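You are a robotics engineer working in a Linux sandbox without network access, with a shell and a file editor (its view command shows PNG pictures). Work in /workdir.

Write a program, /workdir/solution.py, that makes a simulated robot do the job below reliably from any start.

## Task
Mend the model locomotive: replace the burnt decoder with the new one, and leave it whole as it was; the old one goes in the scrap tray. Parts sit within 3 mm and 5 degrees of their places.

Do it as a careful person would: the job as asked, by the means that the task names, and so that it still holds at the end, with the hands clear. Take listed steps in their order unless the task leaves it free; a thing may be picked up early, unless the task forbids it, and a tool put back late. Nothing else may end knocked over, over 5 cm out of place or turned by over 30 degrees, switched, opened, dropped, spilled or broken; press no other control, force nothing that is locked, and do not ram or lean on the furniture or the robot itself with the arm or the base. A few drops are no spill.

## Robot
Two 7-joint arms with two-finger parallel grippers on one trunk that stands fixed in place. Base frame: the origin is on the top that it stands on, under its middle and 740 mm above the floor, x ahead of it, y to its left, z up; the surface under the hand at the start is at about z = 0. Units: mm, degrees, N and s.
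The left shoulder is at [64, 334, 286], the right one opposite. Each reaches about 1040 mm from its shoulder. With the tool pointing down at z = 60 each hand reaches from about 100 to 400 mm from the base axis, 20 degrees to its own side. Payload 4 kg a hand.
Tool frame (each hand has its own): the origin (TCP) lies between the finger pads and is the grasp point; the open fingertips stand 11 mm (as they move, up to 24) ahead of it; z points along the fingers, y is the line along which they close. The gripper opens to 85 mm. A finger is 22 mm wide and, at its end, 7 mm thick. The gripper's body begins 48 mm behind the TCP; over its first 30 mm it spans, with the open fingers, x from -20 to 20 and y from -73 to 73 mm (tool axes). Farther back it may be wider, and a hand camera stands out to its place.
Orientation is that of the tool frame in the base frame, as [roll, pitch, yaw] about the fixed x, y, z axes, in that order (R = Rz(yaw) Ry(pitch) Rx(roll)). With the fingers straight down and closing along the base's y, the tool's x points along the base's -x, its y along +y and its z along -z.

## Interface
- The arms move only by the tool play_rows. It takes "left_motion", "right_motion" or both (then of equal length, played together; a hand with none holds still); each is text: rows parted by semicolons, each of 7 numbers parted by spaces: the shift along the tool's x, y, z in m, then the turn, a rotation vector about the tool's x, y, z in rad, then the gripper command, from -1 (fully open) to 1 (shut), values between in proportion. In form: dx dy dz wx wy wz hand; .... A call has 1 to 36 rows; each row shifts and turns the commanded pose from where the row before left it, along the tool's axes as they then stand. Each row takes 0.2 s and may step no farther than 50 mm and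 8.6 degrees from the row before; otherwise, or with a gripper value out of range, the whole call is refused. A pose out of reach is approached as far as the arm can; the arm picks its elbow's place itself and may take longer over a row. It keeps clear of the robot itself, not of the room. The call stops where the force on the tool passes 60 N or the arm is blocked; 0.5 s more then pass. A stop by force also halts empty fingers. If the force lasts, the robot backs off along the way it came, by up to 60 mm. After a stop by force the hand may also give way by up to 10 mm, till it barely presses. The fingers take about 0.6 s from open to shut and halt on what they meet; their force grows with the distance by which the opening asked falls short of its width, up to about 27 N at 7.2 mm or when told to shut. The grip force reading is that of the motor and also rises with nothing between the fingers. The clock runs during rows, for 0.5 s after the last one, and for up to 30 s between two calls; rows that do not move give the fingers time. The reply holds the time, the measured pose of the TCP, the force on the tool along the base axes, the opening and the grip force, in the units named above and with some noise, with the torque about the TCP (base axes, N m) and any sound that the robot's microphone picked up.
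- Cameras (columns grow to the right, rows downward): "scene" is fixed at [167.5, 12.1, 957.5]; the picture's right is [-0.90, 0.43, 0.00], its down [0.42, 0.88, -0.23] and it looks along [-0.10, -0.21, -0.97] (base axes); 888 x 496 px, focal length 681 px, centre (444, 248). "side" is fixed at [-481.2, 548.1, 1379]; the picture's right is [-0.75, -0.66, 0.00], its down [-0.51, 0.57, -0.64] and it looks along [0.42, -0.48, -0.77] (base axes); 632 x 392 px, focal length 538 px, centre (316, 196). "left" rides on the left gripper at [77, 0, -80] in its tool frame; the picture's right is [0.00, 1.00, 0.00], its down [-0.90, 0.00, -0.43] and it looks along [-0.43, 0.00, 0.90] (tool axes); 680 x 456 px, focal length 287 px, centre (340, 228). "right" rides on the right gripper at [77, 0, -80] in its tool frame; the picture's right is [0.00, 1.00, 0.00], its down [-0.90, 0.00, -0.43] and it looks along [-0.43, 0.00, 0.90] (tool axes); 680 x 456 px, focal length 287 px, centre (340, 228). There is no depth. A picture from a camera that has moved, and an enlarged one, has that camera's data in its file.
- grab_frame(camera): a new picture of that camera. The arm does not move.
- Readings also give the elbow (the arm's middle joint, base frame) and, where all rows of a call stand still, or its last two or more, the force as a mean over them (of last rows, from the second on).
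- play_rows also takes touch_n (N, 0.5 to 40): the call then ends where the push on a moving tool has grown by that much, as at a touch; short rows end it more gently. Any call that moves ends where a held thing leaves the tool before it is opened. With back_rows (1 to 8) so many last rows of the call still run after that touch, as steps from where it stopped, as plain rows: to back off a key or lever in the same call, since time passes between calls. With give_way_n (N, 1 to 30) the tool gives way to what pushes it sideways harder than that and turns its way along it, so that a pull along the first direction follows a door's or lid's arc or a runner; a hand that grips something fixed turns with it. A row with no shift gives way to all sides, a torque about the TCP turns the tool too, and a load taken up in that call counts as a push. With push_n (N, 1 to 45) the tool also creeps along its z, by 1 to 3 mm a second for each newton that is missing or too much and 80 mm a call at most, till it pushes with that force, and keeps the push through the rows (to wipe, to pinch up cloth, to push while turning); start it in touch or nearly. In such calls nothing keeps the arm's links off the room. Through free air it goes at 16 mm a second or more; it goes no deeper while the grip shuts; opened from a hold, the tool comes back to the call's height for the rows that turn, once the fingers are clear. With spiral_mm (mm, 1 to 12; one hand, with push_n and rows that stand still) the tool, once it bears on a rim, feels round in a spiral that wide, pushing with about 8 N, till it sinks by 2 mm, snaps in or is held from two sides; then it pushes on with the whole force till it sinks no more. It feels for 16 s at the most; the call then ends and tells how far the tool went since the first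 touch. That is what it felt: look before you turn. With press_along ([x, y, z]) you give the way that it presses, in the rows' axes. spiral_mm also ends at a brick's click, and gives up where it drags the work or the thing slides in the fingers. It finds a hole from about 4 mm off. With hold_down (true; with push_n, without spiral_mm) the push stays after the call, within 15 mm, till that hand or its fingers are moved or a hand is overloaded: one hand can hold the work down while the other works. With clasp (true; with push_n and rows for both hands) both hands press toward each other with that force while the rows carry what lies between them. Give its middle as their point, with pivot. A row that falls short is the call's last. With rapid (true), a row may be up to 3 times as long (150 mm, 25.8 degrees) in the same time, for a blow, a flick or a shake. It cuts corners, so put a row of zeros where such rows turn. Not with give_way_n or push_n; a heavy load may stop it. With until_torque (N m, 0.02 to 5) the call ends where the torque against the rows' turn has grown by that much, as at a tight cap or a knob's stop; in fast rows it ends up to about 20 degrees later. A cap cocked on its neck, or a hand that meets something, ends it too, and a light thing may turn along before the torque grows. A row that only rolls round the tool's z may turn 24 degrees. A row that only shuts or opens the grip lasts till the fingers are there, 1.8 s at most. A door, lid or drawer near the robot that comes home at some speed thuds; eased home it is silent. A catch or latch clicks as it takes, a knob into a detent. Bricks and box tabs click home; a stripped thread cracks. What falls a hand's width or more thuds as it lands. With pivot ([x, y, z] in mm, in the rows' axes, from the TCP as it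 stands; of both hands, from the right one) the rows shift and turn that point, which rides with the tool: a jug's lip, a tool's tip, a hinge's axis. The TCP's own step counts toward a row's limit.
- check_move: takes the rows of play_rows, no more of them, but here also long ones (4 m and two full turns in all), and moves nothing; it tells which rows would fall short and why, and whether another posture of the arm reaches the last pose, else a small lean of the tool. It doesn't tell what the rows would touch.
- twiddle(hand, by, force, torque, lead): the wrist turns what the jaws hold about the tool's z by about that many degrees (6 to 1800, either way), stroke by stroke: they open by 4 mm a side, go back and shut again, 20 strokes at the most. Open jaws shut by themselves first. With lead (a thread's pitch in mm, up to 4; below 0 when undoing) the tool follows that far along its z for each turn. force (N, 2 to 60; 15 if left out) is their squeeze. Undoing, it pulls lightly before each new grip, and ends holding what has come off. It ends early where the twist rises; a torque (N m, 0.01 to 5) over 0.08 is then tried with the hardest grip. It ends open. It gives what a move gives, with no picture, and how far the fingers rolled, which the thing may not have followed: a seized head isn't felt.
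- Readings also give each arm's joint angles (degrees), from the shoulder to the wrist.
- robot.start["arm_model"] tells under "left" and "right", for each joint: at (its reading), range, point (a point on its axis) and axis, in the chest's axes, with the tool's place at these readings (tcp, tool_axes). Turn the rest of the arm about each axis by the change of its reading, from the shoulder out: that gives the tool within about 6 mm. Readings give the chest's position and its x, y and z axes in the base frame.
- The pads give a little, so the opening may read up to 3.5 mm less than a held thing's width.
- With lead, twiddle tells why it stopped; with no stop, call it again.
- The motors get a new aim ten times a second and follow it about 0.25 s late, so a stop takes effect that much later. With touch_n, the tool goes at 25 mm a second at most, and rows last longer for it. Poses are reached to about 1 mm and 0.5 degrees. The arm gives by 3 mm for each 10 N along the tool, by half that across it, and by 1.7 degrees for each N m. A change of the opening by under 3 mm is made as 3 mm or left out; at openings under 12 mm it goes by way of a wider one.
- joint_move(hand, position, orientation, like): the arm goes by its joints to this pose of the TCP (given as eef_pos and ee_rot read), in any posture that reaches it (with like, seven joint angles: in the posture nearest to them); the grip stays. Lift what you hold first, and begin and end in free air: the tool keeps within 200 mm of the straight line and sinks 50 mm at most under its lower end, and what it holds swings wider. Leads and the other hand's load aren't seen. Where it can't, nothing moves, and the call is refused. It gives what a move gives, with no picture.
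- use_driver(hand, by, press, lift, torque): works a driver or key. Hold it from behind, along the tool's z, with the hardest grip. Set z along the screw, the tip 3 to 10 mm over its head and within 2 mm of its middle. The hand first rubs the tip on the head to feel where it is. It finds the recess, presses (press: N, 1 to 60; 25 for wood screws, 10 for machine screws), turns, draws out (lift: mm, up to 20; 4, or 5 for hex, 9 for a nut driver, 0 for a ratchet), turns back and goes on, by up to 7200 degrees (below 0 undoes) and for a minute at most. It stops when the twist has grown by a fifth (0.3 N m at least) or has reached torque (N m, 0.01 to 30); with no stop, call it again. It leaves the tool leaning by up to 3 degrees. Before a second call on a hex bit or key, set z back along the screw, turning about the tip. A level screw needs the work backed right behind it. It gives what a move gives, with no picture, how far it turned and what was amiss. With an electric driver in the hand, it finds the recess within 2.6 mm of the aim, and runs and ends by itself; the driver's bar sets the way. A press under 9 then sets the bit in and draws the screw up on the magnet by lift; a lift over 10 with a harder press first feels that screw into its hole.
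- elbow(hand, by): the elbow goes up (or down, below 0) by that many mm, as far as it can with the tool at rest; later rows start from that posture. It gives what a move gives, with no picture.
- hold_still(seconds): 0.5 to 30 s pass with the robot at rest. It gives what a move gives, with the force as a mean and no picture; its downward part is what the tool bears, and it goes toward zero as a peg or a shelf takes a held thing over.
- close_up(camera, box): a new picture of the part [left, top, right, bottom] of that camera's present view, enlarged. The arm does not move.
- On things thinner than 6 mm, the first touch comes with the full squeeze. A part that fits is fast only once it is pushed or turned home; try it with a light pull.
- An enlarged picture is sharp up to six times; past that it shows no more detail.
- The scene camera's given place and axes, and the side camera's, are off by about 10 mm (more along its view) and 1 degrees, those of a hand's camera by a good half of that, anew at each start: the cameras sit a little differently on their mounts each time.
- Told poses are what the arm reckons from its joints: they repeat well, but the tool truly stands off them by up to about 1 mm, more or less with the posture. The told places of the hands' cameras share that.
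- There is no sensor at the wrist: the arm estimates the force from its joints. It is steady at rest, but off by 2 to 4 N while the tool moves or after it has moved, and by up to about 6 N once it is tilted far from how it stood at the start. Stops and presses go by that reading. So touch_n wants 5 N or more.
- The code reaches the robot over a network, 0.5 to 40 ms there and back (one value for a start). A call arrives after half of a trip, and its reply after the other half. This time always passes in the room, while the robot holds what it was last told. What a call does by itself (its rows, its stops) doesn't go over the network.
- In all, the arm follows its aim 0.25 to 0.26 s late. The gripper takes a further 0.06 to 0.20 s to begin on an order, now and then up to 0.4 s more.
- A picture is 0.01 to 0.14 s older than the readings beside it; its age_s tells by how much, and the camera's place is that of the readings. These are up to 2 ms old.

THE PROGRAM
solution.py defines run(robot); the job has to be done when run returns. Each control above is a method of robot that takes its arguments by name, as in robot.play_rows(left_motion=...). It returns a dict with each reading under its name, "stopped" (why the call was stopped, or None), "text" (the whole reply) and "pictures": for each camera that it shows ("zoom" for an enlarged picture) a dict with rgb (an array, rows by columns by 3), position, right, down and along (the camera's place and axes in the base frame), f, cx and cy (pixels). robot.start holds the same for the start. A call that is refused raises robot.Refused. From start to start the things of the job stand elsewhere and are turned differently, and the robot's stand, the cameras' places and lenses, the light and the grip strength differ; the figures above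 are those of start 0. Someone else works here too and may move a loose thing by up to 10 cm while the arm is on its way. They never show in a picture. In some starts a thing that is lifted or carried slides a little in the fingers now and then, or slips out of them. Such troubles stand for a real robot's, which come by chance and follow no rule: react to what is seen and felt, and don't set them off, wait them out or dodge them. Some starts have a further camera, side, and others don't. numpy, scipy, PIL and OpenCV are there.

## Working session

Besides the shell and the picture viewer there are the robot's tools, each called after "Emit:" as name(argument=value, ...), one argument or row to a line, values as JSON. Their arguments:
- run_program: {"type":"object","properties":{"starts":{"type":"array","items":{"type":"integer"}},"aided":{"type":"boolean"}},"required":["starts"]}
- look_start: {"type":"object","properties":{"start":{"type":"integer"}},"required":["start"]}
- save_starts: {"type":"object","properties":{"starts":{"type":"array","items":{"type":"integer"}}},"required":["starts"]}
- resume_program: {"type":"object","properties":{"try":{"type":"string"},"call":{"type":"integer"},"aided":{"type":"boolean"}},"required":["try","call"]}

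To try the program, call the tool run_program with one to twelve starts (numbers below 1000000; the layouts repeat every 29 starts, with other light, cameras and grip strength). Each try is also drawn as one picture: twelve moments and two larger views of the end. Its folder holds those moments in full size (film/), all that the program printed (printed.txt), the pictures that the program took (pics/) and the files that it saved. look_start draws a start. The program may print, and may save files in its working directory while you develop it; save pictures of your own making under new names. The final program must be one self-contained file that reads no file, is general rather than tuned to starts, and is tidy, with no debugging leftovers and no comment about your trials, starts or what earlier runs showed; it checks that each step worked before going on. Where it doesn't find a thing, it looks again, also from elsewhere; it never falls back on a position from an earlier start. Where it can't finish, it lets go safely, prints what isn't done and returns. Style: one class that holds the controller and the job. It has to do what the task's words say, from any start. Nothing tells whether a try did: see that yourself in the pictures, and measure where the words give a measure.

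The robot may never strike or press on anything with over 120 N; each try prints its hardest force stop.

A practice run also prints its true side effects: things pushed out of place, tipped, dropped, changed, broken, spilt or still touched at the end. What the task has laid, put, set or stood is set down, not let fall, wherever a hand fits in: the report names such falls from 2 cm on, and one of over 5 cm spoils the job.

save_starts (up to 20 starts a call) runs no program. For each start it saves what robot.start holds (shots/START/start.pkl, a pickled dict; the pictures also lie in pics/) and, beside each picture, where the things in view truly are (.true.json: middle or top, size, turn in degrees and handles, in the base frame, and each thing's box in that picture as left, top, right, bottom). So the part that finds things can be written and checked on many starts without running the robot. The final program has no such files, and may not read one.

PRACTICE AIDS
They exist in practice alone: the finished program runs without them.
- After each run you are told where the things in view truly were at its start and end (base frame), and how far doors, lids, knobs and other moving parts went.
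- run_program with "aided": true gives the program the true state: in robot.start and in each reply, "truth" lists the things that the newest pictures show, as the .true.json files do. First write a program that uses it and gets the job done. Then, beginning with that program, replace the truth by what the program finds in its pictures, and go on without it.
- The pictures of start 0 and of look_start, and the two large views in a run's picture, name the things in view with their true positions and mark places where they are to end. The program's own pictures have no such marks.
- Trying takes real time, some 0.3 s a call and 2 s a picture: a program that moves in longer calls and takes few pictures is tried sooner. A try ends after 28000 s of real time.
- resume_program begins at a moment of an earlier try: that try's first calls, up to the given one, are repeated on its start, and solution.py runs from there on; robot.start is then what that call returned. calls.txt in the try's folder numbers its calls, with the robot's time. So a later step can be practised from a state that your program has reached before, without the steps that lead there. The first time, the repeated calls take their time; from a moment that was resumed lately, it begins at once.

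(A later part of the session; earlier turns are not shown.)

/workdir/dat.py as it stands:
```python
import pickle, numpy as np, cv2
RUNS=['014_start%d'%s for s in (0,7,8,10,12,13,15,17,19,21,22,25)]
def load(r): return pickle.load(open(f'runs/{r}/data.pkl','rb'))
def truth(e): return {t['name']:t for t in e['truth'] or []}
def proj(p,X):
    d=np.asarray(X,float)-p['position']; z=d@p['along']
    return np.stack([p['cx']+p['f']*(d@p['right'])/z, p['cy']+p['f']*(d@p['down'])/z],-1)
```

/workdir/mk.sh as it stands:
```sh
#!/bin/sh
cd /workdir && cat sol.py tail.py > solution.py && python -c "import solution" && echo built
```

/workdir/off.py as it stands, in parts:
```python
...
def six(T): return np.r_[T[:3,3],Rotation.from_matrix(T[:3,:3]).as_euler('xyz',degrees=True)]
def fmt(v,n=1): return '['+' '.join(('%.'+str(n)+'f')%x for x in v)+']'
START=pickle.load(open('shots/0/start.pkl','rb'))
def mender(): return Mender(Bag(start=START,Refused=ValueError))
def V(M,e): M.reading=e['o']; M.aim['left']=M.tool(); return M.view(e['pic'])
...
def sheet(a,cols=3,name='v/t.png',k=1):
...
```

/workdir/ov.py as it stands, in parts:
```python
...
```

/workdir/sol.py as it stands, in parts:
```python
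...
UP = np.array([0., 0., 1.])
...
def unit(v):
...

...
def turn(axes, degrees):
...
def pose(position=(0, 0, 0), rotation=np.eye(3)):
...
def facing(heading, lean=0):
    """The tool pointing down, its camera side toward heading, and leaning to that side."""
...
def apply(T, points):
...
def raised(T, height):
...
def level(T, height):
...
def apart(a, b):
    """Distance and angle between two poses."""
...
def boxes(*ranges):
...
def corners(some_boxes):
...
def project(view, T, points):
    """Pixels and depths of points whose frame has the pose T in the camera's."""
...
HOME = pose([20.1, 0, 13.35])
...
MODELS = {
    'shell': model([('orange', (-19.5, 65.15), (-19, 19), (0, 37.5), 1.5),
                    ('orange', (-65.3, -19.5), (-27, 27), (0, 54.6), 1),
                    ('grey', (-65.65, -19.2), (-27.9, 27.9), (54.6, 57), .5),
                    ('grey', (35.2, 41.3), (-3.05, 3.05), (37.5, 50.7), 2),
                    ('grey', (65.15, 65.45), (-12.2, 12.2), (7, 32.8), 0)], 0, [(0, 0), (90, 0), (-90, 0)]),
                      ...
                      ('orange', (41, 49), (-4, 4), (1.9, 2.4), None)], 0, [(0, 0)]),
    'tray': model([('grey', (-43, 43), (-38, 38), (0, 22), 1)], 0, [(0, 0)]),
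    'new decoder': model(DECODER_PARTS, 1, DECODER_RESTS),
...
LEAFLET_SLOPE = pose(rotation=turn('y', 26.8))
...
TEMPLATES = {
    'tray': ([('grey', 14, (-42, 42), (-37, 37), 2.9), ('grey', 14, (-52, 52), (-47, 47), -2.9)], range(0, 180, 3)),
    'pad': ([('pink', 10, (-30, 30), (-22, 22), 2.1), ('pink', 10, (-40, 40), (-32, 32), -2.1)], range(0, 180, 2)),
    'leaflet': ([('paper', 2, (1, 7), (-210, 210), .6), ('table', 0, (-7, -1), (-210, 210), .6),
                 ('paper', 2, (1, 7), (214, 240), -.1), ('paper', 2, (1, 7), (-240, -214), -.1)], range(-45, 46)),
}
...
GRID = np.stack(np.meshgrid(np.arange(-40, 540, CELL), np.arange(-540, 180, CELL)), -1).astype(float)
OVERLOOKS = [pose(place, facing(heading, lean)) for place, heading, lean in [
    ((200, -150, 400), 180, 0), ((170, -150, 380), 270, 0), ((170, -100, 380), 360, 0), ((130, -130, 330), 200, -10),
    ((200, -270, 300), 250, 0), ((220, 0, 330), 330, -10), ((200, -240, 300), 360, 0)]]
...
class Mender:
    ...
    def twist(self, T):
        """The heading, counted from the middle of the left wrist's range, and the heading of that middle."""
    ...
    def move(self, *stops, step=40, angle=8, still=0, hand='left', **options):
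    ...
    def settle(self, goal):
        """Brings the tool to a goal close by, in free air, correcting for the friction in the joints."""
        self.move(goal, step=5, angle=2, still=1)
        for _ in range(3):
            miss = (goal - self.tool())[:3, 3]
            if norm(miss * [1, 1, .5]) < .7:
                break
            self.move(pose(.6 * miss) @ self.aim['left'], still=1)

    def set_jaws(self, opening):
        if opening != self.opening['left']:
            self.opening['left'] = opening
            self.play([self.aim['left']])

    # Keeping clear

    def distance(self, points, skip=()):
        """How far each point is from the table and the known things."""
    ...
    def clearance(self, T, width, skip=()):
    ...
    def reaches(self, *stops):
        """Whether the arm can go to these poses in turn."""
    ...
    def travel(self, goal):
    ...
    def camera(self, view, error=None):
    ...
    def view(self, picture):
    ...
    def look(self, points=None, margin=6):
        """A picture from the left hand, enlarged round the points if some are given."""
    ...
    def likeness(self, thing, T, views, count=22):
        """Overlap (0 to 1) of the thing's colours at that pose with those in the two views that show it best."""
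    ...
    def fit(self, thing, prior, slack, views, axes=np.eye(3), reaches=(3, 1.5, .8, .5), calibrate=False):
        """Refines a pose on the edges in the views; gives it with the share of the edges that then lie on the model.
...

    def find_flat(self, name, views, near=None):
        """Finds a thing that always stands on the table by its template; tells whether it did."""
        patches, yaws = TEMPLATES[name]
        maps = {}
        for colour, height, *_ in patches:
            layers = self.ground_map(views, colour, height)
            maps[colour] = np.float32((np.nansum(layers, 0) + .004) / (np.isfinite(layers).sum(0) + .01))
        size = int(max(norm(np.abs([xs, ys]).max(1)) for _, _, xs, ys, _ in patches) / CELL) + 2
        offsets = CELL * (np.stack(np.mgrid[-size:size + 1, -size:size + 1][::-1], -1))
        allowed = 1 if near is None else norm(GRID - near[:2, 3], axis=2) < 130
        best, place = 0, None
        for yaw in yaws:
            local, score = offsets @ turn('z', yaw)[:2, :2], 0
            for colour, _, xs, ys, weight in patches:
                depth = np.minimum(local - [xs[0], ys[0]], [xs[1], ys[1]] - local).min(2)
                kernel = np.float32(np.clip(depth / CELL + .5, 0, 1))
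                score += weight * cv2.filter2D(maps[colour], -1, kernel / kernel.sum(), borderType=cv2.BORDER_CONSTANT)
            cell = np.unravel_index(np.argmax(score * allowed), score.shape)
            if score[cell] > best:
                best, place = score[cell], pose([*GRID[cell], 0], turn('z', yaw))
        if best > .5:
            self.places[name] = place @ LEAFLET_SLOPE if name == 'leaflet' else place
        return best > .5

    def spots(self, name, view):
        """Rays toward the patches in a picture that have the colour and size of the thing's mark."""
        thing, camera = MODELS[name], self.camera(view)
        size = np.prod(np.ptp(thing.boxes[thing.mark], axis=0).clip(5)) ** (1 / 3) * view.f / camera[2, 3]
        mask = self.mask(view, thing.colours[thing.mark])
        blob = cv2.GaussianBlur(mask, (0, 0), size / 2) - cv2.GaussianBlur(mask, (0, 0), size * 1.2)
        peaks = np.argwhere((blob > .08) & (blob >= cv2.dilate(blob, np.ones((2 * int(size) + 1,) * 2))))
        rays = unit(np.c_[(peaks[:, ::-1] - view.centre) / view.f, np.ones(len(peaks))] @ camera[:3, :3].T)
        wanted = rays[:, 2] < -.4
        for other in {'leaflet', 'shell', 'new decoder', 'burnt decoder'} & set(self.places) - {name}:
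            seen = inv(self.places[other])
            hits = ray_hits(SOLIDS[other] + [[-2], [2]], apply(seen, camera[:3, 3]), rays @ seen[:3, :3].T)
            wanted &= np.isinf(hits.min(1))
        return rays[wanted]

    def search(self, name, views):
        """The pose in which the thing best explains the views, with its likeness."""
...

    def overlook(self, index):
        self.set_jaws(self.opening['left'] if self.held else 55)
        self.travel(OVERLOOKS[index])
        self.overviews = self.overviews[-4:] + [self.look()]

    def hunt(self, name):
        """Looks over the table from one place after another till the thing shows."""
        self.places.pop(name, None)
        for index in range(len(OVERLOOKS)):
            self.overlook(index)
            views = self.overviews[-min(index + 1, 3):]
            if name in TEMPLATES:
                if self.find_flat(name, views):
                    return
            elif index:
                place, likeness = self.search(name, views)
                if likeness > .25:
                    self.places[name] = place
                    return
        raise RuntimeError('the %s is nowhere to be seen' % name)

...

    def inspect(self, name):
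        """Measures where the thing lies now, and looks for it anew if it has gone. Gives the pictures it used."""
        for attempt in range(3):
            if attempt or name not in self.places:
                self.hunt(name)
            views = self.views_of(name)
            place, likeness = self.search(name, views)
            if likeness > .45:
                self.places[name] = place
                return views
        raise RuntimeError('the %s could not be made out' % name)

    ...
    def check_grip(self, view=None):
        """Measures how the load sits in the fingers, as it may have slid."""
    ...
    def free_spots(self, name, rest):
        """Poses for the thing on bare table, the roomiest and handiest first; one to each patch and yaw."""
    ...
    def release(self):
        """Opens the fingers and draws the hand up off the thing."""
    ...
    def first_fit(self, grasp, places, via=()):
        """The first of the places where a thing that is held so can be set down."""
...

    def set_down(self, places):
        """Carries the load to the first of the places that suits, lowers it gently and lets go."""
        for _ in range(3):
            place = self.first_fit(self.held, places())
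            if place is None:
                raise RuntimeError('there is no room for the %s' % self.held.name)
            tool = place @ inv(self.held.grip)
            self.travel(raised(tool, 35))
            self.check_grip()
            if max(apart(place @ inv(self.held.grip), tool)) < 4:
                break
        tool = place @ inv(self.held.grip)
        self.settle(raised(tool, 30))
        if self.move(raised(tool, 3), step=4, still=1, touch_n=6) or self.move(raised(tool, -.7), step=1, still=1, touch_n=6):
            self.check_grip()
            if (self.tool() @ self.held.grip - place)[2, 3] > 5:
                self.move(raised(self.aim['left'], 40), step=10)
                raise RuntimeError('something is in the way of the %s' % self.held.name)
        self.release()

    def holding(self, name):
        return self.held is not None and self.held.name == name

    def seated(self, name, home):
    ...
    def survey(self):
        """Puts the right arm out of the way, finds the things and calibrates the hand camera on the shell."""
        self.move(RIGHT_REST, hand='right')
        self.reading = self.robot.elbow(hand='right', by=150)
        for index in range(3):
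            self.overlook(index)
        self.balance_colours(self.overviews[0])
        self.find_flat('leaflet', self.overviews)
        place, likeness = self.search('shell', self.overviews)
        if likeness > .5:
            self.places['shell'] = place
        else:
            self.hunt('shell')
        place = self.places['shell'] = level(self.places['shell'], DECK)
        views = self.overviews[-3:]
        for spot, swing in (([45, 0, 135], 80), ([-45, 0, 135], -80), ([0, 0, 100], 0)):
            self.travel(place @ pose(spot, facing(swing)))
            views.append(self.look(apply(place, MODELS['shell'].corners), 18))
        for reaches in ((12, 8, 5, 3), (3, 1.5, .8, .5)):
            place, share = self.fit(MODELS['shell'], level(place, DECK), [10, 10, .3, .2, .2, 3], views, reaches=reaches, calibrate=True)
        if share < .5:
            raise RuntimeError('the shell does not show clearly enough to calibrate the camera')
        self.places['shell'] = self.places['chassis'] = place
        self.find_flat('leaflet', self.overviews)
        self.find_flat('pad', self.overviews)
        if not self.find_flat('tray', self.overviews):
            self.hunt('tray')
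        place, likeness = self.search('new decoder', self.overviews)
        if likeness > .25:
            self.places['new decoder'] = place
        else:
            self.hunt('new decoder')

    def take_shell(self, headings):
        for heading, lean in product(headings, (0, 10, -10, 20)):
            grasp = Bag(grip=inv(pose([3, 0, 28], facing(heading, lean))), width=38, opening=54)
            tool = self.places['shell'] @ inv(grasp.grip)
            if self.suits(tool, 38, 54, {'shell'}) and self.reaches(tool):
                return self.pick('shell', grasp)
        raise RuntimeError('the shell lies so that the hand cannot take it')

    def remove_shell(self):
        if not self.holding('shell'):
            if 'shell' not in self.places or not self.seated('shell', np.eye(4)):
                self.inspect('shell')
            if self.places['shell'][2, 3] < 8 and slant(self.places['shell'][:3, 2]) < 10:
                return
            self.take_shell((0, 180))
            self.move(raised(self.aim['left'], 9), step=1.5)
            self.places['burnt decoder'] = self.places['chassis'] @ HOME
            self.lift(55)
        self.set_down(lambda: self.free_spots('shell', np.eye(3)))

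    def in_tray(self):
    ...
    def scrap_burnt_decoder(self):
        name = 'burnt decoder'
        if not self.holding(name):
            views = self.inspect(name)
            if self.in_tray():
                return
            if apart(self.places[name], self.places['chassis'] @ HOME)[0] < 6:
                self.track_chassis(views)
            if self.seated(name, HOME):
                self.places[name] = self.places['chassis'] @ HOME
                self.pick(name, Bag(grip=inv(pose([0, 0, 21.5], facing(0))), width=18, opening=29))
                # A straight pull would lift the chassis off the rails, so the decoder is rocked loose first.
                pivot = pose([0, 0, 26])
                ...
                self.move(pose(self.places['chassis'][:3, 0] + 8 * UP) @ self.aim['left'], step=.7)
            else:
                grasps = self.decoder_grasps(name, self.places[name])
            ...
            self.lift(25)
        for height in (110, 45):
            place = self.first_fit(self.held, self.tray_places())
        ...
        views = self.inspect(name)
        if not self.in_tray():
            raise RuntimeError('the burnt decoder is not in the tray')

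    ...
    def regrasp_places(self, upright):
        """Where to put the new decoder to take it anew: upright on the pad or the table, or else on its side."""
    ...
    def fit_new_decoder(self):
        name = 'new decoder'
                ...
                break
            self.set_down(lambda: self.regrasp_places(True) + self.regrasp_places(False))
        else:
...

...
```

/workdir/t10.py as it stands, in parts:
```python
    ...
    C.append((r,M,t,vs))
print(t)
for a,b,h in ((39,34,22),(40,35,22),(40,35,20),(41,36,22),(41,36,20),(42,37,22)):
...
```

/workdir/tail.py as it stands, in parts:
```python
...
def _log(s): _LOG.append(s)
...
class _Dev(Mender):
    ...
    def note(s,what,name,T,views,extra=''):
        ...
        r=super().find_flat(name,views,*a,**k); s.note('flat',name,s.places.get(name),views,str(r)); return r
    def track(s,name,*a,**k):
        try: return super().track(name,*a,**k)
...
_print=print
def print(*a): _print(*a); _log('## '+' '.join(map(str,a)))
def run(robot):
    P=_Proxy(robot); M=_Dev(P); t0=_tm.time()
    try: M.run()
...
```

```bash
cd /workdir && sed -i "s/('grey', (-43, 43), (-38, 38), (0, 22), 1)/('grey', (-41.3, 41.3), (-36.3, 36.3), (0, 21), 1)/" sol.py && python - <<'E'
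s=open('t10.py').read()
s=s[:s.index('print(t)')]+'''
m=MODELS['tray']; rng=np.random.default_rng(0)
for r,M,t,vs in C:
    s=r; e=lambda P:fmt(np.r_[P[:2,3]-t['centre'][:2],(six(P)[5]-t['yaw']+90)%180-90],0)
    ok=M.find_flat('tray',vs[0]); P=M.places['tray']; Q,share=max((M.fit(m,P@pose(rotation=turn('z',y)),[4,4,.3,.2,.2,3],vs[0],reaches=(5,3,1.5)) for y in (0,90)),key=lambda f:f[1])
    s+=' %s>%s %.2f'%(e(P),e(Q),share)
    for v in vs[1:]:
        R,share=M.fit(m,P,[4,4,.3,.2,.2,3],v,reaches=(5,3,1.5)); s+=' | %s %.2f L%.2f'%(e(R),share,M.likeness(m,R,v))
        s+=' moved '+' '.join('%.2f'%max(M.fit(m,pose(d*turn('z',a)[0])@P,[4,4,.3,.2,.2,3],v,reaches=(5,3,1.5))[1] for a in range(0,360,45)) for d in (20,50))
    print(s)
'''
open('t10.py','w').write(s)
E
python t10.py
```

```text
014_start0 [-3 0 0]>[1 0 -0] 0.84
014_start7 [-2 1 1]>[1 0 -0] 0.86
014_start8 [-2 -1 -1]>[1 -1 -0] 0.75 | [0 -1 0] 0.72 L0.78 moved 0.31 0.44 | [-1 -2 -1] 0.51 L0.80 moved 0.28 0.28
014_start10 [-2 0 0]>[0 -0 0] 0.81 | [0 -1 0] 0.65 L0.74 moved 0.38 0.23 | [-2 -2 -0] 0.66 L0.81 moved 0.35 0.19
014_start12 [-4 2 0]>[-1 2 0] 0.87 | [-3 1 -5] 0.62 L0.83 moved 0.37 0.03 | [-3 1 -3] 0.47 L0.83 moved 0.27 0.18
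014_start13 [-1 0 1]>[0 -0 1] 0.87 | [-1 0 2] 0.69 L0.78 moved 0.39 0.44 | [-3 -0 1] 0.54 L0.82 moved 0.27 0.31
014_start15 [0 -1 0]>[2 -0 0] 0.89 | [-0 -2 1] 0.77 L0.76 moved 0.35 0.19 | [-2 -2 0] 0.46 L0.82 moved 0.19 0.27
014_start17 [0 1 -1]>[2 1 -1] 0.71 | [3 1 -1] 0.62 L0.83 moved 0.41 0.20 | [1 1 -1] 0.59 L0.82 moved 0.25 0.21
014_start19 [-2 -1 -1]>[1 1 -0] 0.63 | [-4 0 0] 0.72 L0.78 moved 0.38 0.21 | [-3 -0 -0] 0.60 L0.79 moved 0.28 0.19
014_start21 [-1 1 1]>[2 -0 0] 0.89 | [0 -0 1] 0.68 L0.77 moved 0.37 0.24 | [-1 -0 1] 0.60 L0.82 moved 0.30 0.17
014_start22 [-3 -3 1]>[1 -2 0] 0.89 | [-3 -2 3] 0.56 L0.67 moved 0.40 0.09 | [-1 -1 2] 0.49 L0.64 moved 0.24 0.04
014_start25 [-1 -1 0]>[1 -3 0] 0.67
```

```bash
cd /workdir && python - <<'E'
s=open('sol.py').read()
def rep(a,b,n=1):
    global s
    assert s.count(a)>=1,a
    s=s.replace(a,b)
def between(a,b,new):
    global s
    i=s.index(a); j=s.index(b,i); s=s[:i]+new+s[j:]
rep("def find_flat(self, name, views, near=None):","def find_flat(self, name, views):")
rep("        allowed = 1 if near is None else norm(GRID - near[:2, 3], axis=2) < 130\n","")
rep("np.argmax(score * allowed)","np.argmax(score)")
between("        if best > .5:\n            self.places[name] = place @ LEAFLET","    def spots",'''        if best > .55 and name == 'tray':
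            place, best = max((self.fit_tray(place @ pose(rotation=turn('z', yaw)), views) for yaw in (0, 90)), key=lambda f: f[1])
            best += .15
        if best > .55:
            self.places[name] = place @ LEAFLET_SLOPE if name == 'leaflet' else place
        return best > .55

    def fit_tray(self, prior, views):
        place, share = self.fit(MODELS['tray'], prior, [4, 4, .3, .2, .2, 3], views, reaches=(5, 3, 1.5))
        return level(place, 0), share

''')
between("    def hunt(","    def inspect(",'''    def spot(self, name, views):
        """Looks for a thing in pictures from afar; tells whether it shows."""
        if name in TEMPLATES:
            return self.find_flat(name, views)
        place, likeness = self.search(name, views)
        if likeness > .3:
            self.places[name] = place
        return likeness > .3

    def hunt(self, name):
        """Looks over the table from one place after another till the thing shows."""
        self.places.pop(name, None)
        for index in range(len(OVERLOOKS)):
            self.overlook(index)
            if index >= 2 and self.spot(name, self.overviews):
                return
        raise RuntimeError('the %s is nowhere to be seen' % name)

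    def views_of(self, name, heights=(90, 140, 210), margin=20):
        """Pictures of where the thing should be, from two sides."""
        place, views, used = self.places[name], [], []
        points = apply(place, MODELS[name].corners)
        middle = np.r_[points.mean(0)[:2], points[:, 2].max()]
        now = sum(self.twist(self.aim['left']))
        inward = unit(OVERLOOKS[0][:3, 3] - middle) * [1, 1, 0]
        self.clear_view()
        for height, shift, swing in product(heights, (0, 80, 200), (0, 45, -45, 90, -90, 135, -135, 180)):
            T = pose(middle + height * UP + shift * inward, facing(now + swing))
            eye = (T @ self.camera_in_tool)[:3, 3]
            sight = np.linspace(middle + 8 * UP, eye, 30)
            pixel = apply(inv(T @ self.camera_in_tool), middle)
            if (all(unit(eye - middle) @ other < .9 for other in used) and -.6 < pixel[1] / pixel[2] < .2
                    and abs(pixel[0] / pixel[2]) < .8 and abs(self.twist(T)[0]) < 140 and self.clearance(T, 55) > 12
                    and self.distance(sight, {name}).min() > 5 and self.reaches(T)):
                self.travel(T)
                views.append(self.look(points, margin))
                used.append(unit(eye - middle))
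                if len(views) == 2:
                    break
        return views

''')
between("    def overlook(","    def spot(",'''    def clear_view(self):
        if not self.held:
            self.set_jaws(54)

    def overlook(self, index):
        self.clear_view()
        self.travel(OVERLOOKS[index])
        self.overviews = self.overviews[-2:] + [self.look()]

''')
between("    def set_down(","    def holding",'''    def carry(self, places):
        """Takes the load to just above the first of the places that suits, and gives that place."""
        for _ in range(3):
            place = self.first_fit(self.held, places())
            if place is None:
                raise RuntimeError('there is no room for the %s' % self.held.name)
            tool = place @ inv(self.held.grip)
            self.travel(raised(tool, 35))
            self.check_grip()
            if max(apart(place @ inv(self.held.grip), tool)) < 4:
                break
        return place

    def set_down(self, place):
        """Lowers the load gently to its place and lets go."""
        tool = place @ inv(self.held.grip)
        self.settle(raised(tool, 30))
        if self.move(raised(tool, 3), step=4, touch_n=6) or self.move(raised(tool, -.7), step=1, still=1, touch_n=6):
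            self.check_grip()
            if (self.tool() @ self.held.grip - place)[2, 3] > 5:
                self.move(raised(self.aim['left'], 40), step=10)
                raise RuntimeError('something is in the way of the %s' % self.held.name)
        self.release()

''')
rep("self.set_down(lambda: self.free_spots('shell', np.eye(3)))","self.set_down(self.carry(lambda: self.free_spots('shell', np.eye(3))))")
rep("self.set_down(lambda: self.regrasp_places(True) + self.regrasp_places(False))","self.set_down(self.carry(lambda: self.regrasp_places(True) + self.regrasp_places(False)))")
between("        for height in (110, 45):","        if not self.in_tray():\n            raise",'''        for _ in range(3):
            place, tray = self.carry(self.tray_places), self.places['tray']
            if self.fit_tray(tray, [self.look()])[1] > .5:
                break
            if not self.find_flat('tray', self.views_of('tray', (140, 210), 150)):
                self.hunt('tray')
            if apart(tray, self.places['tray'])[0] < 8:
                place = self.carry(self.tray_places)
                break
        self.set_down(place)
        self.inspect(name)
''')
between("        place, likeness = self.search('shell', self.overviews)","        place = self.places['shell'] = level",'''        if not self.spot('shell', self.overviews):
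            self.hunt('shell')
''')
rep("views = self.overviews[-3:]","views = list(self.overviews)")
between("        if not self.find_flat('tray', self.overviews):\n            self.hunt('tray')\n        place, likeness","    def take_shell",'''        for name in ('tray', 'new decoder'):
            if not self.spot(name, self.overviews):
                self.hunt(name)

''')
rep("                views = self.inspect(name)\n                if self.seated(name, HOME):","                self.inspect(name)\n                if self.seated(name, HOME):")
open('sol.py','w').write(s)
t=open('tail.py').read()
t=t.replace("    def track(s,name","""    def fit_tray(s,prior,views):
        r=super().fit_tray(prior,views)
        if len(views)==1: s.note('traycheck','tray',r[0],views,'share %.2f'%r[1])
        return r
    def track(s,name""")
t=t.replace("def print(*a): _print(*a); _log(","def print(*a):\n    if a[0]!='Done:': _print(*a)\n    _log(")
open('tail.py','w').write(t)
E
./mk.sh
```

```text
built
```

Emit:
run_program(
  starts=[0,16,13,6],
  aided=true,
)

```text
start 0: the program ran to its end; ended at 237 s after 165 calls; force stops 0; side effects: none; picture: runs/019_start0/film.png
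truly, at the start (base frame, mm): new decoder middle [272.0, -247.0, 10.0], turned 47.0 degrees; locomotive shell middle [180.0, -220.0, 79.0], turned -90.0 degrees; scrap top [91.0, -194.0, 4.0], turned 78.0 degrees; locomotive leaflet middle [407.0, -227.0, 133.0], turned -88.0 degrees; locomotive chassis middle [180.0, -220.0, 46.0], turned -90.0 degrees; scrap tray middle [91.0, -194.0, 11.0], turned 78.0 degrees; antistatic pad middle [160.0, -55.0, 6.0], turned -90.0 degrees; wiring chart middle [469.0, 295.0, 145.0], turned -90.0 degrees; blue plug middle [179.0, 80.0, 7.0], turned -90.0 degrees
truly, at the end (base frame, mm): new decoder middle [180.0, -239.0, 64.0], turned -91.0 degrees; locomotive shell middle [180.0, -218.0, 79.0], turned -91.0 degrees; burnt decoder middle [92.0, -197.0, 14.0], turned -42.0 degrees; scrap top [91.0, -194.0, 4.0], turned 78.0 degrees; locomotive chassis middle [180.0, -219.0, 46.0], turned -91.0 degrees; scrap tray middle [91.0, -194.0, 11.0], turned 78.0 degrees; locomotive leaflet middle [407.0, -227.0, 133.0], turned -88.0 degrees; antistatic pad middle [160.0, -55.0, 6.0], turned -90.0 degrees; blue plug middle [179.0, 80.0, 7.0], turned -90.0 degrees; blue lead middle [65.0, 109.0, 3.0]; blue plug middle [179.0, 138.0, 7.0], turned -90.0 degrees
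Setback in putting the shell back on: the shell is not where it was
calls 165 checks 26 pics 44 sim 236 real 413 cpu 47

start 16: the program ran to its end; ended at 183 s after 140 calls; force stops 0; side effects: none; picture: runs/019_start16/film.png
truly, at the start (base frame, mm): new decoder middle [134.0, -8.0, 8.0], turned -116.0 degrees; locomotive shell middle [180.0, -220.0, 79.0], turned -90.0 degrees; scrap top [66.0, -175.0, 4.0], turned -88.0 degrees; locomotive leaflet middle [355.0, -241.0, 133.0], turned -98.0 degrees; locomotive chassis middle [180.0, -220.0, 46.0], turned -90.0 degrees; scrap tray middle [66.0, -175.0, 11.0], turned -88.0 degrees; wiring chart middle [469.0, 295.0, 145.0], turned -90.0 degrees; antistatic pad middle [176.0, -34.0, 6.0], turned -76.0 degrees
truly, at the end (base frame, mm): new decoder middle [134.0, -8.0, 8.0], turned -116.0 degrees; locomotive shell middle [-41.0, -142.0, 29.0], turned 60.0 degrees; burnt decoder middle [69.0, -176.0, 14.0], turned -26.0 degrees; scrap top [66.0, -175.0, 4.0], turned -88.0 degrees; antistatic pad middle [176.0, -34.0, 6.0], turned -76.0 degrees; blue plug middle [179.0, 80.0, 7.0], turned -90.0 degrees; blue lead middle [65.0, 109.0, 3.0]; blue plug middle [179.0, 138.0, 7.0], turned -90.0 degrees; scrap tray middle [66.0, -175.0, 11.0], turned -88.0 degrees; locomotive chassis middle [180.0, -220.0, 46.0], turned -90.0 degrees; yellow lead middle [65.0, 233.0, 3.0]; locomotive leaflet middle [355.0, -241.0, 133.0], turned -98.0 degrees; wiring chart middle [469.0, 295.0, 145.0], turned -90.0 degrees
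Setback in plugging the new decoder in: the new decoder is not where it was
Setback in plugging the new decoder in: the new decoder is not where it was
Setback in plugging the new decoder in: the new decoder is not where it was
Not done: plugging the new decoder in; putting the shell back on
calls 140 checks 44 pics 28 sim 183 real 323 cpu 46

start 13: the program ran to its end; ended at 666 s after 1098 calls; force stops 0; side effects: none; picture: runs/019_start13/film.png
truly, at the start (base frame, mm): new decoder middle [254.0, -288.0, 10.0], turned 112.0 degrees; locomotive shell middle [180.0, -219.0, 79.0], turned -90.0 degrees; scrap top [75.0, -128.0, 4.0], turned -82.0 degrees; locomotive leaflet middle [415.0, -275.0, 133.0], turned -93.0 degrees; locomotive chassis middle [180.0, -220.0, 46.0], turned -90.0 degrees
truly, at the end (base frame, mm): new decoder middle [116.0, 32.0, 9.0], turned -92.0 degrees; locomotive shell middle [248.0, -4.0, 29.0], turned -45.0 degrees; burnt decoder middle [76.0, -129.0, 14.0], turned -52.0 degrees; scrap top [75.0, -128.0, 4.0], turned -81.0 degrees; blue plug middle [178.0, 80.0, 7.0], turned -90.0 degrees; blue lead middle [65.0, 109.0, 3.0]; antistatic pad middle [160.0, -55.0, 6.0], turned -90.0 degrees; blue plug middle [178.0, 138.0, 7.0], turned -90.0 degrees; scrap tray middle [75.0, -128.0, 11.0], turned -81.0 degrees; yellow plug middle [176.0, 204.0, 7.0], turned -90.0 degrees; yellow lead middle [65.0, 233.0, 3.0]; yellow plug middle [176.0, 262.0, 7.0], turned -90.0 degrees; locomotive chassis middle [179.0, -219.0, 46.0], turned -90.0 degrees; locomotive leaflet middle [415.0, -275.0, 133.0], turned -93.0 degrees; wiring chart middle [469.0, 295.0, 145.0], turned -90.0 degrees
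Setback in plugging the new decoder in: the new decoder could not be turned the right way up
Setback in plugging the new decoder in: the new decoder could not be turned the right way up
Setback in plugging the new decoder in: the new decoder could not be turned the right way up
Not done: plugging the new decoder in; putting the shell back on
calls 1098 checks 690 pics 92 sim 666 real 2370 cpu 175

start 6: the program ran to its end; ended at 623 s after 1227 calls; force stops 0; side effects: none; picture: runs/019_start6/film.png
truly, at the start (base frame, mm): new decoder middle [41.0, -241.0, 10.0], turned 47.0 degrees; locomotive shell middle [180.0, -220.0, 79.0], turned -90.0 degrees; scrap top [68.0, -113.0, 4.0], turned 84.0 degrees; locomotive leaflet middle [411.0, -259.0, 133.0], turned -86.0 degrees; wiring chart middle [469.0, 295.0, 145.0], turned -90.0 degrees; locomotive chassis middle [180.0, -220.0, 46.0], turned -90.0 degrees
truly, at the end (base frame, mm): new decoder middle [85.0, 36.0, 9.0], turned -90.0 degrees; locomotive shell middle [207.0, 19.0, 29.0], turned 165.0 degrees; burnt decoder middle [68.0, -115.0, 14.0], turned -35.0 degrees; scrap top [68.0, -113.0, 4.0], turned 84.0 degrees; blue lead middle [65.0, 109.0, 3.0]; antistatic pad middle [160.0, -55.0, 6.0], turned -90.0 degrees; scrap tray middle [68.0, -113.0, 11.0], turned 84.0 degrees; yellow plug middle [176.0, 204.0, 7.0], turned -90.0 degrees; yellow lead middle [65.0, 233.0, 3.0]; yellow plug middle [176.0, 262.0, 7.0], turned -90.0 degrees; locomotive chassis middle [180.0, -219.0, 46.0], turned -90.0 degrees; red plug middle [176.0, 328.0, 7.0], turned -90.0 degrees; locomotive leaflet middle [411.0, -259.0, 133.0], turned -86.0 degrees
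Setback in plugging the new decoder in: the new decoder could not be turned the right way up
Setback in plugging the new decoder in: the new decoder could not be turned the right way up
Setback in plugging the new decoder in: the new decoder could not be turned the right way up
Not done: plugging the new decoder in; putting the shell back on
calls 1227 checks 842 pics 94 sim 622 real 3192 cpu 172
```

```bash
cd /workdir && cat > lg.sh <<'E'
#!/bin/sh
# lg.sh run [from-pattern] [n] [all]
f=$(ls -d /workdir/runs/$1 | head -1)/log.txt
awk -v p="${2:-.}" '$0~p{on=1} on' $f | { if [ -n "$4" ]; then cat; else grep -E '^E|^##|heard|stopped|reach,|check '; fi; } | sed 's/stopped in row \([0-9]*\) (left hand): the force on the tool changed by as much as was asked.*/TOUCH row \1/; s/; the commanded pose.*//; s/ truth / tr/; s/\.0,/,/g; s/\.0\]/]/g; s/left hand would fall short: //; s/; no clear posture.*//; s/; another posture.*/ ALT/;s/ decoder//' | awk '/ check /{c++; if(c>2) next} !/ check /{if(c>2) print "   ...",c,"checks"; c=0} {print}' | cut -c1-175 | head -${3:-40}
E
chmod +x lg.sh; ./lg.sh 019_start0 'Done: plugging' 14; echo; ./lg.sh 019_start16 'Done: putting the burnt' 14; echo; ./lg.sh 019_start13 'Done: putting the burnt' 32
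```

```text
## Done: plugging the new in
E31 search shell [135.4 27.8 0.4 0.8 -0.0 -0.5] v[29, 30] like 0.90 cpu 3 tr[135, 27, 29] y0.0 t0
E32 track shell [135.4 27.8 0.4 0.8 -0.0 -0.5] v[31] share 0.00 tr[162, 14, 29] y0.0 t0
## Setback in putting the shell back on: the shell is not where it was
E33 search shell [162.2 14.3 0.8 0.5 0.1 0.2] v[32, 33] like 0.90 cpu 4 tr[162, 14, 29] y0.0 t0
E34 track shell [162.2 14.1 0.6 0.1 0.1 0.3] v[34] share 0.91 tr[162, 14, 29] y0.0 t0
E35 track shell [162.4 13.9 0.4 0.1 0.1 0.3] v[35] share 0.93 tr[162, 14, 29] y0.0 t0
E36 grip shell [161.5 13.0 30.1 0.2 0.1 0.4] v[36] share 0.97 in hand [-3.9 0.4 28.7 -0.0 -0.5 0.1] tr[161, 13, 58] y0.0 t0
E37 board chassis [180.1 -219.3 50.4 0.1 0.1 -90.8] v[37] share 1.00 tr[180, -219, 46] y-91.0 t0
E38 grip shell [181.8 -150.3 112.4 -0.1 -0.2 -90.3] v[38] share 0.95 in hand [-3.4 -0.5 28.4 -0.1 -0.5 -0] tr[182, -149, 141] y-91.0 t0
E39 grip shell [180.2 -220.0 112.4 0.5 0.2 -90.8] v[39] share 0.96 in hand [-3.5 -0.5 28.4 -0.0 -0.4 0] tr[180, -219, 141] y-91.0 t0
E40 grip shell [180.5 -219.7 81.5 0.4 -0.1 -90.7] v[40] share 0.91 in hand [-3.4 -0.7 28.5 -0.1 -0.1 -0.1] tr[180, -219, 110] y-91.0 t0
E41 grip shell [180.5 -219.0 62.4 0.5 0.0 -90.8] v[41] share 0.91 in hand [-3.1 -0.5 28.5 -0.0 -0.2 0] tr[180, -218, 91] y-91.0 t0
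156   t227 p12 [179.3 -222.6 79.5] [-179.8 -0.4 -90.8] F[-0.3 5.3 21.9] w38.0 T30 heard: snap

## Done: putting the burnt in the scrap tray
E20 search new [135.6 -8.5 8.2 40.7 -0.5 -114.8] v[19, 20] like 0.79 cpu 4 tr[134, -8, 8] y-116.0 t41
E21 track new [135.6 -5.0 8.0 40.7 -0.5 -114.1] v[21] share 0.08 tr[134, -8, 8] y-116.0 t41
## Setback in plugging the new in: the new decoder is not where it was
E22 search new [135.6 -8.7 8.2 40.6 -0.2 -115.4] v[22, 23] like 0.82 cpu 4 tr[134, -8, 8] y-116.0 t41
E23 track new [133.9 -10.2 8.1 40.6 -0.2 -115.4] v[24] share 0.01 tr[134, -8, 8] y-116.0 t41
## Setback in plugging the new in: the new decoder is not where it was
E24 search new [135.6 -8.8 8.5 40.2 -0.4 -115.4] v[25, 26] like 0.86 cpu 3 tr[134, -8, 8] y-116.0 t41
E25 track new [136.0 -11.1 8.5 40.2 -0.4 -116.2] v[27] share 0.03 tr[134, -8, 8] y-116.0 t41
## Setback in plugging the new in: the new decoder is not where it was
## Not done: plugging the new in; putting the shell back on

## Done: putting the burnt in the scrap tray
E20 search new [252.6 -287.7 10.8 1.1 0.2 112.7] v[19, 20] like 0.85 cpu 3 tr[254, -288, 10] y112.0 t0
E21 track new [253.0 -287.2 9.9 1.0 0.2 113.1] v[21] share 0.97 tr[254, -288, 10] y112.0 t0
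E22 track new [253.2 -287.2 9.9 1.2 0.1 112.9] v[22] share 0.96 tr[254, -288, 10] y112.0 t0
E23 grip new [251.4 -287.7 39.7 9.1 -2.0 114.4] v[23] share 0.89 in hand [1.5 1.2 22.1 7.8 2.3 88.6] tr[252, -288, 40] y113.0 t1
E24 grip new [133.2 35.6 47.0 -14.7 -0.5 -74.2] v[24] share 0.99 in hand [-1.6 0.2 22.9 -6.9 3.0 87.7] tr[136, 36, 48] y-77.0 t9
E25 grip new [136.2 35.7 46.8 -0.2 0.6 -75.3] v[25] share 0.94 in hand [-1.5 -0.1 22.9 -7.0 2.7 88.2] tr[138, 36, 48] y-77.0 t7
E26 search new [120.3 33.0 9.7 87.3 -0.8 -76.5] v[26, 27] like 0.81 cpu 4 tr[121, 33, 9] y-77.0 t90
118   check row 3, 4, 5, 6, 7, 8 (row 3: the arm would meet the robot's body; short by 12.0 mm and 31.0 degrees
119   check row 3, 4, 5, 6, 8, 9 (row 3: the arm would meet the robot's body; short by 12.0 mm and 31.0 degrees
   ... 60 checks
E27 track new [119.8 32.8 8.9 87.7 -0.6 -76.6] v[28] share 0.78 tr[121, 33, 9] y-77.0 t90
E28 track new [119.5 32.9 8.8 88.1 -0.5 -76.7] v[29] share 0.73 tr[121, 33, 9] y-77.0 t90
E29 grip new [118.5 32.6 36.9 90.1 -0.2 -77] v[30] share 0.68 in hand [2.2 -0.4 20.4 92.0 -0.2 90.2] tr[121, 33, 38] y-77.0 t90
E30 grip new [112.5 34.9 46.0 90.1 -0.1 -90] v[31] share 0.68 in hand [2.4 0.0 19.9 92.0 -0.1 90.3] tr[115, 35, 47] y-90.0 t90
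E31 search new [114.3 34.2 9.7 89.8 -1.0 -90.2] v[32, 33] like 0.78 cpu 4 tr[115, 34, 9] y-91.0 t90
207   check row 3, 4, 5, 6, 7, 8, 9 (row 3: the arm would meet the robot's body; short by 3.0 mm and 11.0 degrees
208   check row 3, 4, 5, 6 (row 3: the arm would meet the robot's body; short by 3.0 mm and 11.0 degrees ALT
   ... 60 checks
E32 track new [114.0 34.0 8.9 89.9 -1.0 -90.4] v[34] share 0.75 tr[115, 34, 9] y-91.0 t90
E33 track new [113.7 34.1 9.0 90.3 -0.9 -90.3] v[35] share 0.78 tr[115, 34, 9] y-91.0 t90
E34 grip new [112.6 33.3 37.8 89.9 -0.8 -90.2] v[36] share 0.71 in hand [2.1 0.5 20.5 89.4 -0.1 89.7] tr[115, 34, 39] y-91.0 t90
E35 grip new [112.9 35.0 45.8 90.3 0.1 -90.1] v[37] share 0.70 in hand [2.2 -0.0 20.2 89.5 -0.3 89.6] tr[116, 35, 47] y-91.0 t90
E36 search new [113.7 34.8 9.3 90.5 -0.8 -90.4] v[38, 39] like 0.79 cpu 3 tr[115, 34, 9] y-91.0 t90
296   check row 3, 4, 5, 6, 7, 8, 9 (row 3: the arm would meet the robot's body; short by 3.0 mm and 11.0 degrees
297   check row 3, 4, 5, 6 (row 3: the arm would meet the robot's body; short by 3.0 mm and 11.0 degrees ALT
   ... 30 checks
E37 track new [113.2 34.6 8.9 90.7 -0.8 -90.3] v[40] share 0.75 tr[115, 34, 9] y-91.0 t90
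E38 track new [113.2 34.5 9.1 90.9 -0.6 -89.9] v[41] share 0.79 tr[115, 34, 9] y-91.0 t90
E39 grip new [112.4 34.1 38.5 90.3 -0.5 -90.1] v[42] share 0.64 in hand [2.6 -0.1 19.5 89.2 -0.1 89.9] tr[115, 34, 39] y-91.0 t90
E40 grip new [112.3 34.4 45.1 89.7 0.1 -90.1] v[43] share 0.66 in hand [2.3 0.0 19.8 89.0 -0.3 89.9] tr[115, 34, 46] y-91.0 t90
## Setback in plugging the new in: the new decoder could not be turned the right way up
```

```bash
cd /workdir && python ov.py 019_start16 3 20 21 23 && cp v/t.png v/a.png && python ov.py 019_start13 3 22 23 24 26 28 && python -c "
import cv2,numpy as np;cv2.imwrite('v/t.png',np.vstack([cv2.imread('v/a.png'),cv2.imread('v/t.png')]))"; ./lg.sh 019_start6 'Done: putting the burnt' 20; grep -E '^ *1(0[0-9]|1[0-7]) ' runs/019_start13/log.txt | cut -c1-110 | grep -v check
```

```text
## Done: putting the burnt in the scrap tray
 93   check row 2, 3 (row 2: the arm would meet the other arm; short by 53.0 mm and 0.0 degrees
 94   check row 2, 3 (row 2: the arm would meet the other arm; short by 65.0 mm and 23.0 degrees
   ... 31 checks
E21 search new [40.6 -240.7 7.4 -0.7 4.0 48] v[20] like 0.82 cpu 1 tr[41, -241, 10] y47.0 t0
127   check row 2, 3, 4, 5, 6, 7, 8, 9 (row 2: the arm would meet the other arm; short by 46.0 mm and 63.0 degrees ALT
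128   check row 2, 3, 4, 5, 6, 7 (row 2: the arm would meet the other arm; short by 48.0 mm and 63.0 degrees ALT
   ... 551 checks
E22 track new [41.7 -241.7 9.1 -0.7 3.8 46.6] v[21] share 0.99 tr[41, -241, 10] y47.0 t0
E23 track new [41.8 -241.6 9.9 -0.1 3.4 46.7] v[22] share 0.90 tr[41, -241, 10] y47.0 t0
E24 grip new [40.4 -239.8 39.1 10.7 2.7 46.9] v[23] share 0.81 in hand [-4.4 -0.0 22.8 40.9 1.2 -90.8] tr[41, -241, 40] y46.0 t0
694   check row 2, 3, 4, 5 (row 2: the arm would meet the robot's body; short by 111.0 mm and 51.0 degrees ALT
695   check row 2, 3, 4, 5 (row 2: the arm would meet the robot's body; short by 111.0 mm and 46.0 degrees ALT
   ... 9 checks
E25 grip new [92.3 39.2 47.0 -0.0 -0.2 -106] v[24] share 0.92 in hand [-3.4 0.2 19.6 40.9 1.2 -90.7] tr[89, 40, 45] y-106.0 t12
711   t179 p5 [101.3 35.5 29.8] [179.7 -40.9 162.9] F[1.9 -0.7 3.8] w30.4 T6 TOUCH row 4
E26 grip new [91.4 39.0 13.6 0.0 -0.4 -105.5] v[25] share 0.91 in hand [-2.6 0.4 19.1 40.9 1.7 -90.9] tr[89, 40, 10] y-106.0 t12
E27 search new [102.9 34.2 9.9 -86.1 -1.4 -106.6] v[26, 27] like 0.78 cpu 3 tr[102, 35, 9] y-106.0 t90
E28 track new [103.7 34.3 8.8 -86.4 -1.3 -107.6] v[28] share 0.72 tr[102, 35, 9] y-106.0 t90
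E29 track new [103.9 34.2 8.6 -86.8 -1.0 -108.2] v[29] share 0.71 tr[102, 35, 9] y-106.0 t90
102   t162 p7 [135.4 34.0 69.7] [-176.5 -6.7 12.8] F[-0.3 0.0 0.8] w30.1  
104   t163 p2 [135.2 34.0 64.9] [-177.1 -7.0 13.1] F[-0.2 0.3 0.6] w30.1  
105   t164 p2 [135.5 33.9 63.8] [-177.1 -7.0 13.2] F[-0.3 0.7 1.2] w30.1  
106   t165 p2 [135.3 34.0 62.6] [-177.0 -7.0 13.2] F[-0.3 0.4 1.5] w30.1  
107   t167 p7 [135.3 33.4 37.3] [-177.1 -7.0 13.2] F[-0.5 1.3 1.2] w30.1 T6 
108   t169 p5 [135.3 33.2 34.0] [-177.0 -7.0 13.2] F[-0.4 1.4 1.4] w30.1 T6 
109   t170 p1 [135.3 33.2 34.0] [-177.0 -7.0 13.2] F[-0.4 1.6 1.5] w41.9  
110   t171 p5 [135.4 33.6 79.0] [-177.1 -7.0 13.1] F[-1.4 0.9 -0.4] w41.9  
111   t172 p1 [135.4 33.5 78.8] [-177.1 -7.0 13.1] F[-1.5 1.0 -0.3] w53.9  
113   t173 p4 [137.3 31.9 113.6] [179.8 -0.2 13.4] F[-0.3 0.7 -0.6] w53.9  
116   t177 p14 [137.4 31.0 113.1] [180.0 0.2 -76.5] F[-0.7 1.5 -0.5] w53.9  
```

View /workdir/v/t.png

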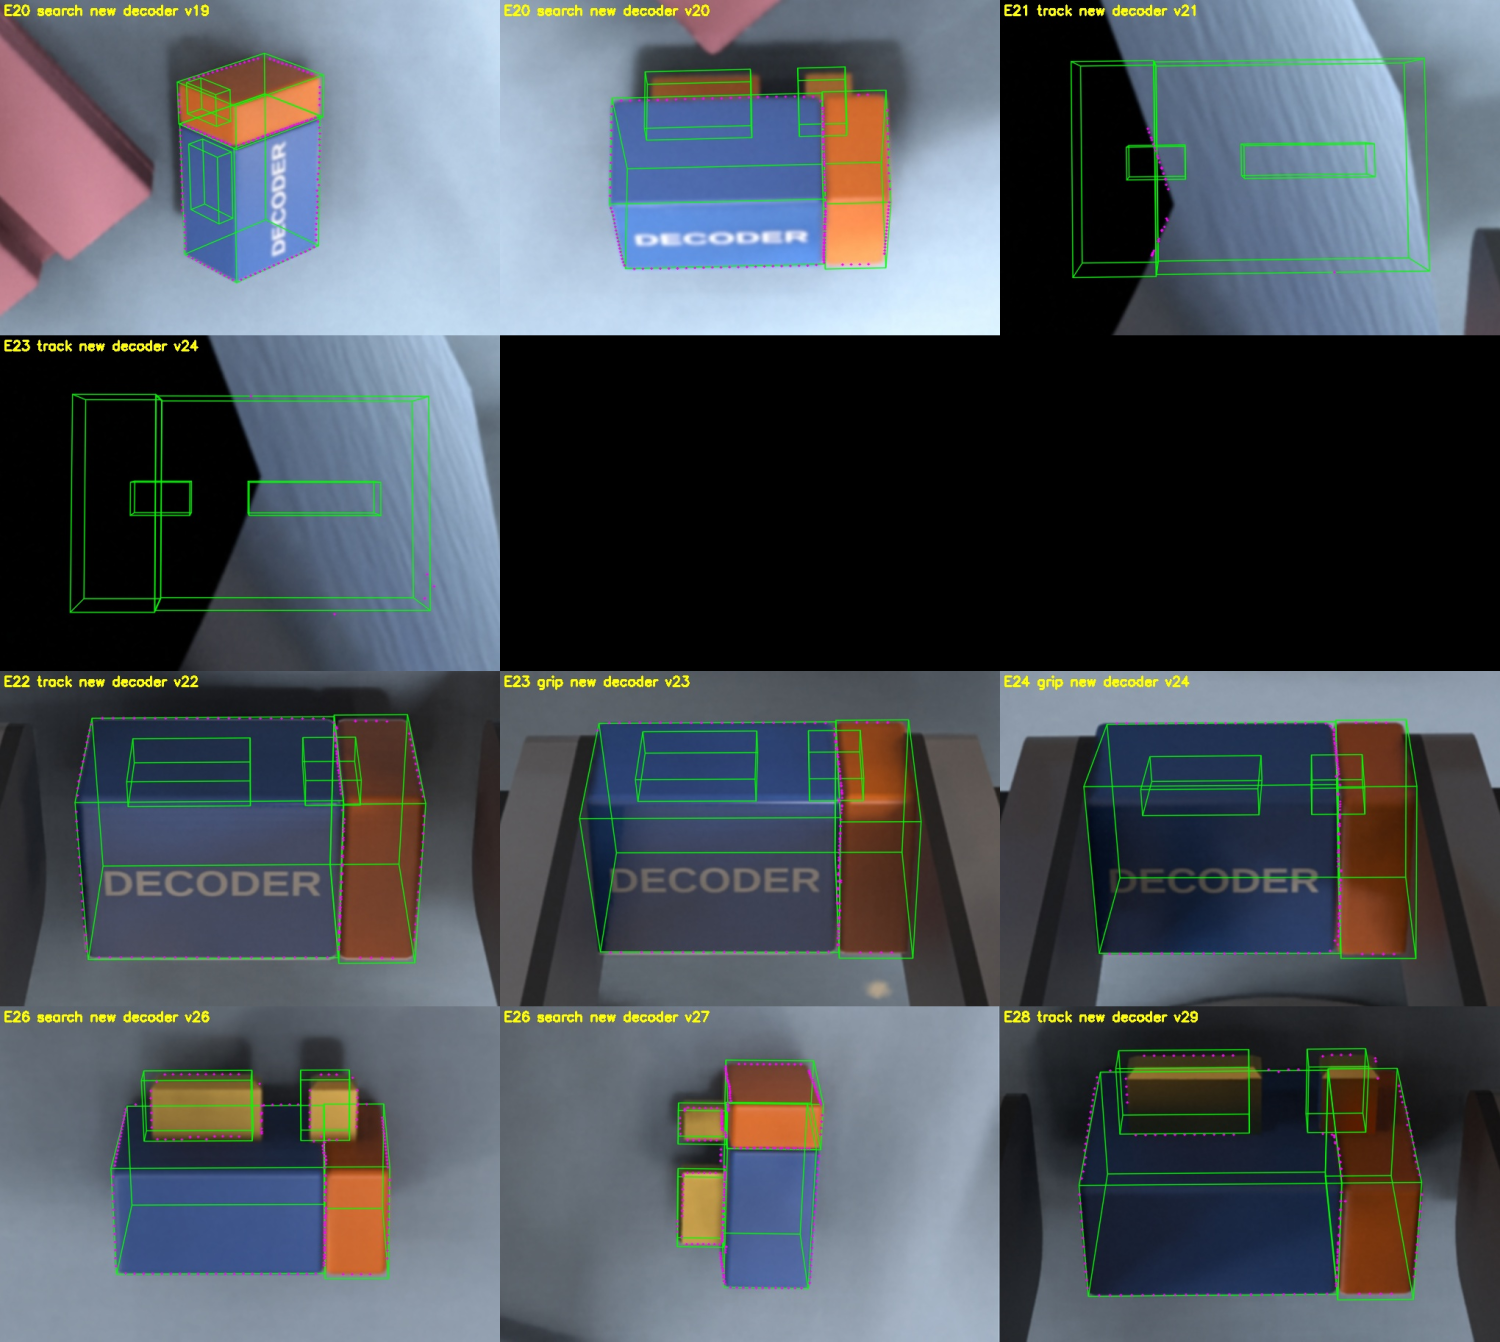

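```bash
cd /workdir && cat > t11.py <<'E'
from off import *
cal=pickle.load(open('cal.pkl','rb')); r='014_start15'
D=load(r); M=mender(); M.mount_error=cal[r]; ims=[]
B=boxes([(-46,46),(-46,46),(0,20)],[(-20,20),(-20,20),(20,286)],[(-50,50),(-35,35),(286,300)],[(14,106),(-376,-284),(0,330)])
def dr(v,cam):
    im=np.ascontiguousarray(v.rgb[:,:,::-1].clip(0,255).astype(np.uint8)); P=project(v,inv(cam),corners(B))[0]
    for b in P.reshape(-1,8,2):
        for i in range(8):
            for j in (1,2,4):
                if not i&j: cv2.line(im,tuple(np.int32(b[i].clip(-3e3,3e3))),tuple(np.int32(b[i|j].clip(-3e3,3e3))),(0,255,0),1,cv2.LINE_AA)
    return im
for k in ('o1','o3','o4'):
    v=V(M,D[k]); ims.append(dr(v,M.camera(v)))
v=M.view(START['pictures']['side']); im=dr(v,v.told); ims.append(cv2.resize(im[60:360,100:548],(680,456)))
sheet(ims,2)
print({k:np.round(v,0).tolist() if k!='tool_axes' else 0 for k,v in START['arm_model']['right'].items() if k in('point','range')})
E
python t11.py
```

```text
{'range': [[-175.0, 175.0], [-126.0, 126.0], [-175.0, 175.0], [2.0, 145.0], [-175.0, 175.0], [-117.0, 117.0], [-175.0, 175.0]], 'point': [[60.0, -330.0, -128.0], [55.0, -329.0, 0.0], [60.0, -230.0, 186.0], [76.0, -127.0, 368.0], [215.0, -282.0, 350.0], [283.0, -362.0, 342.0], [283.0, -362.0, 175.0]]}
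```

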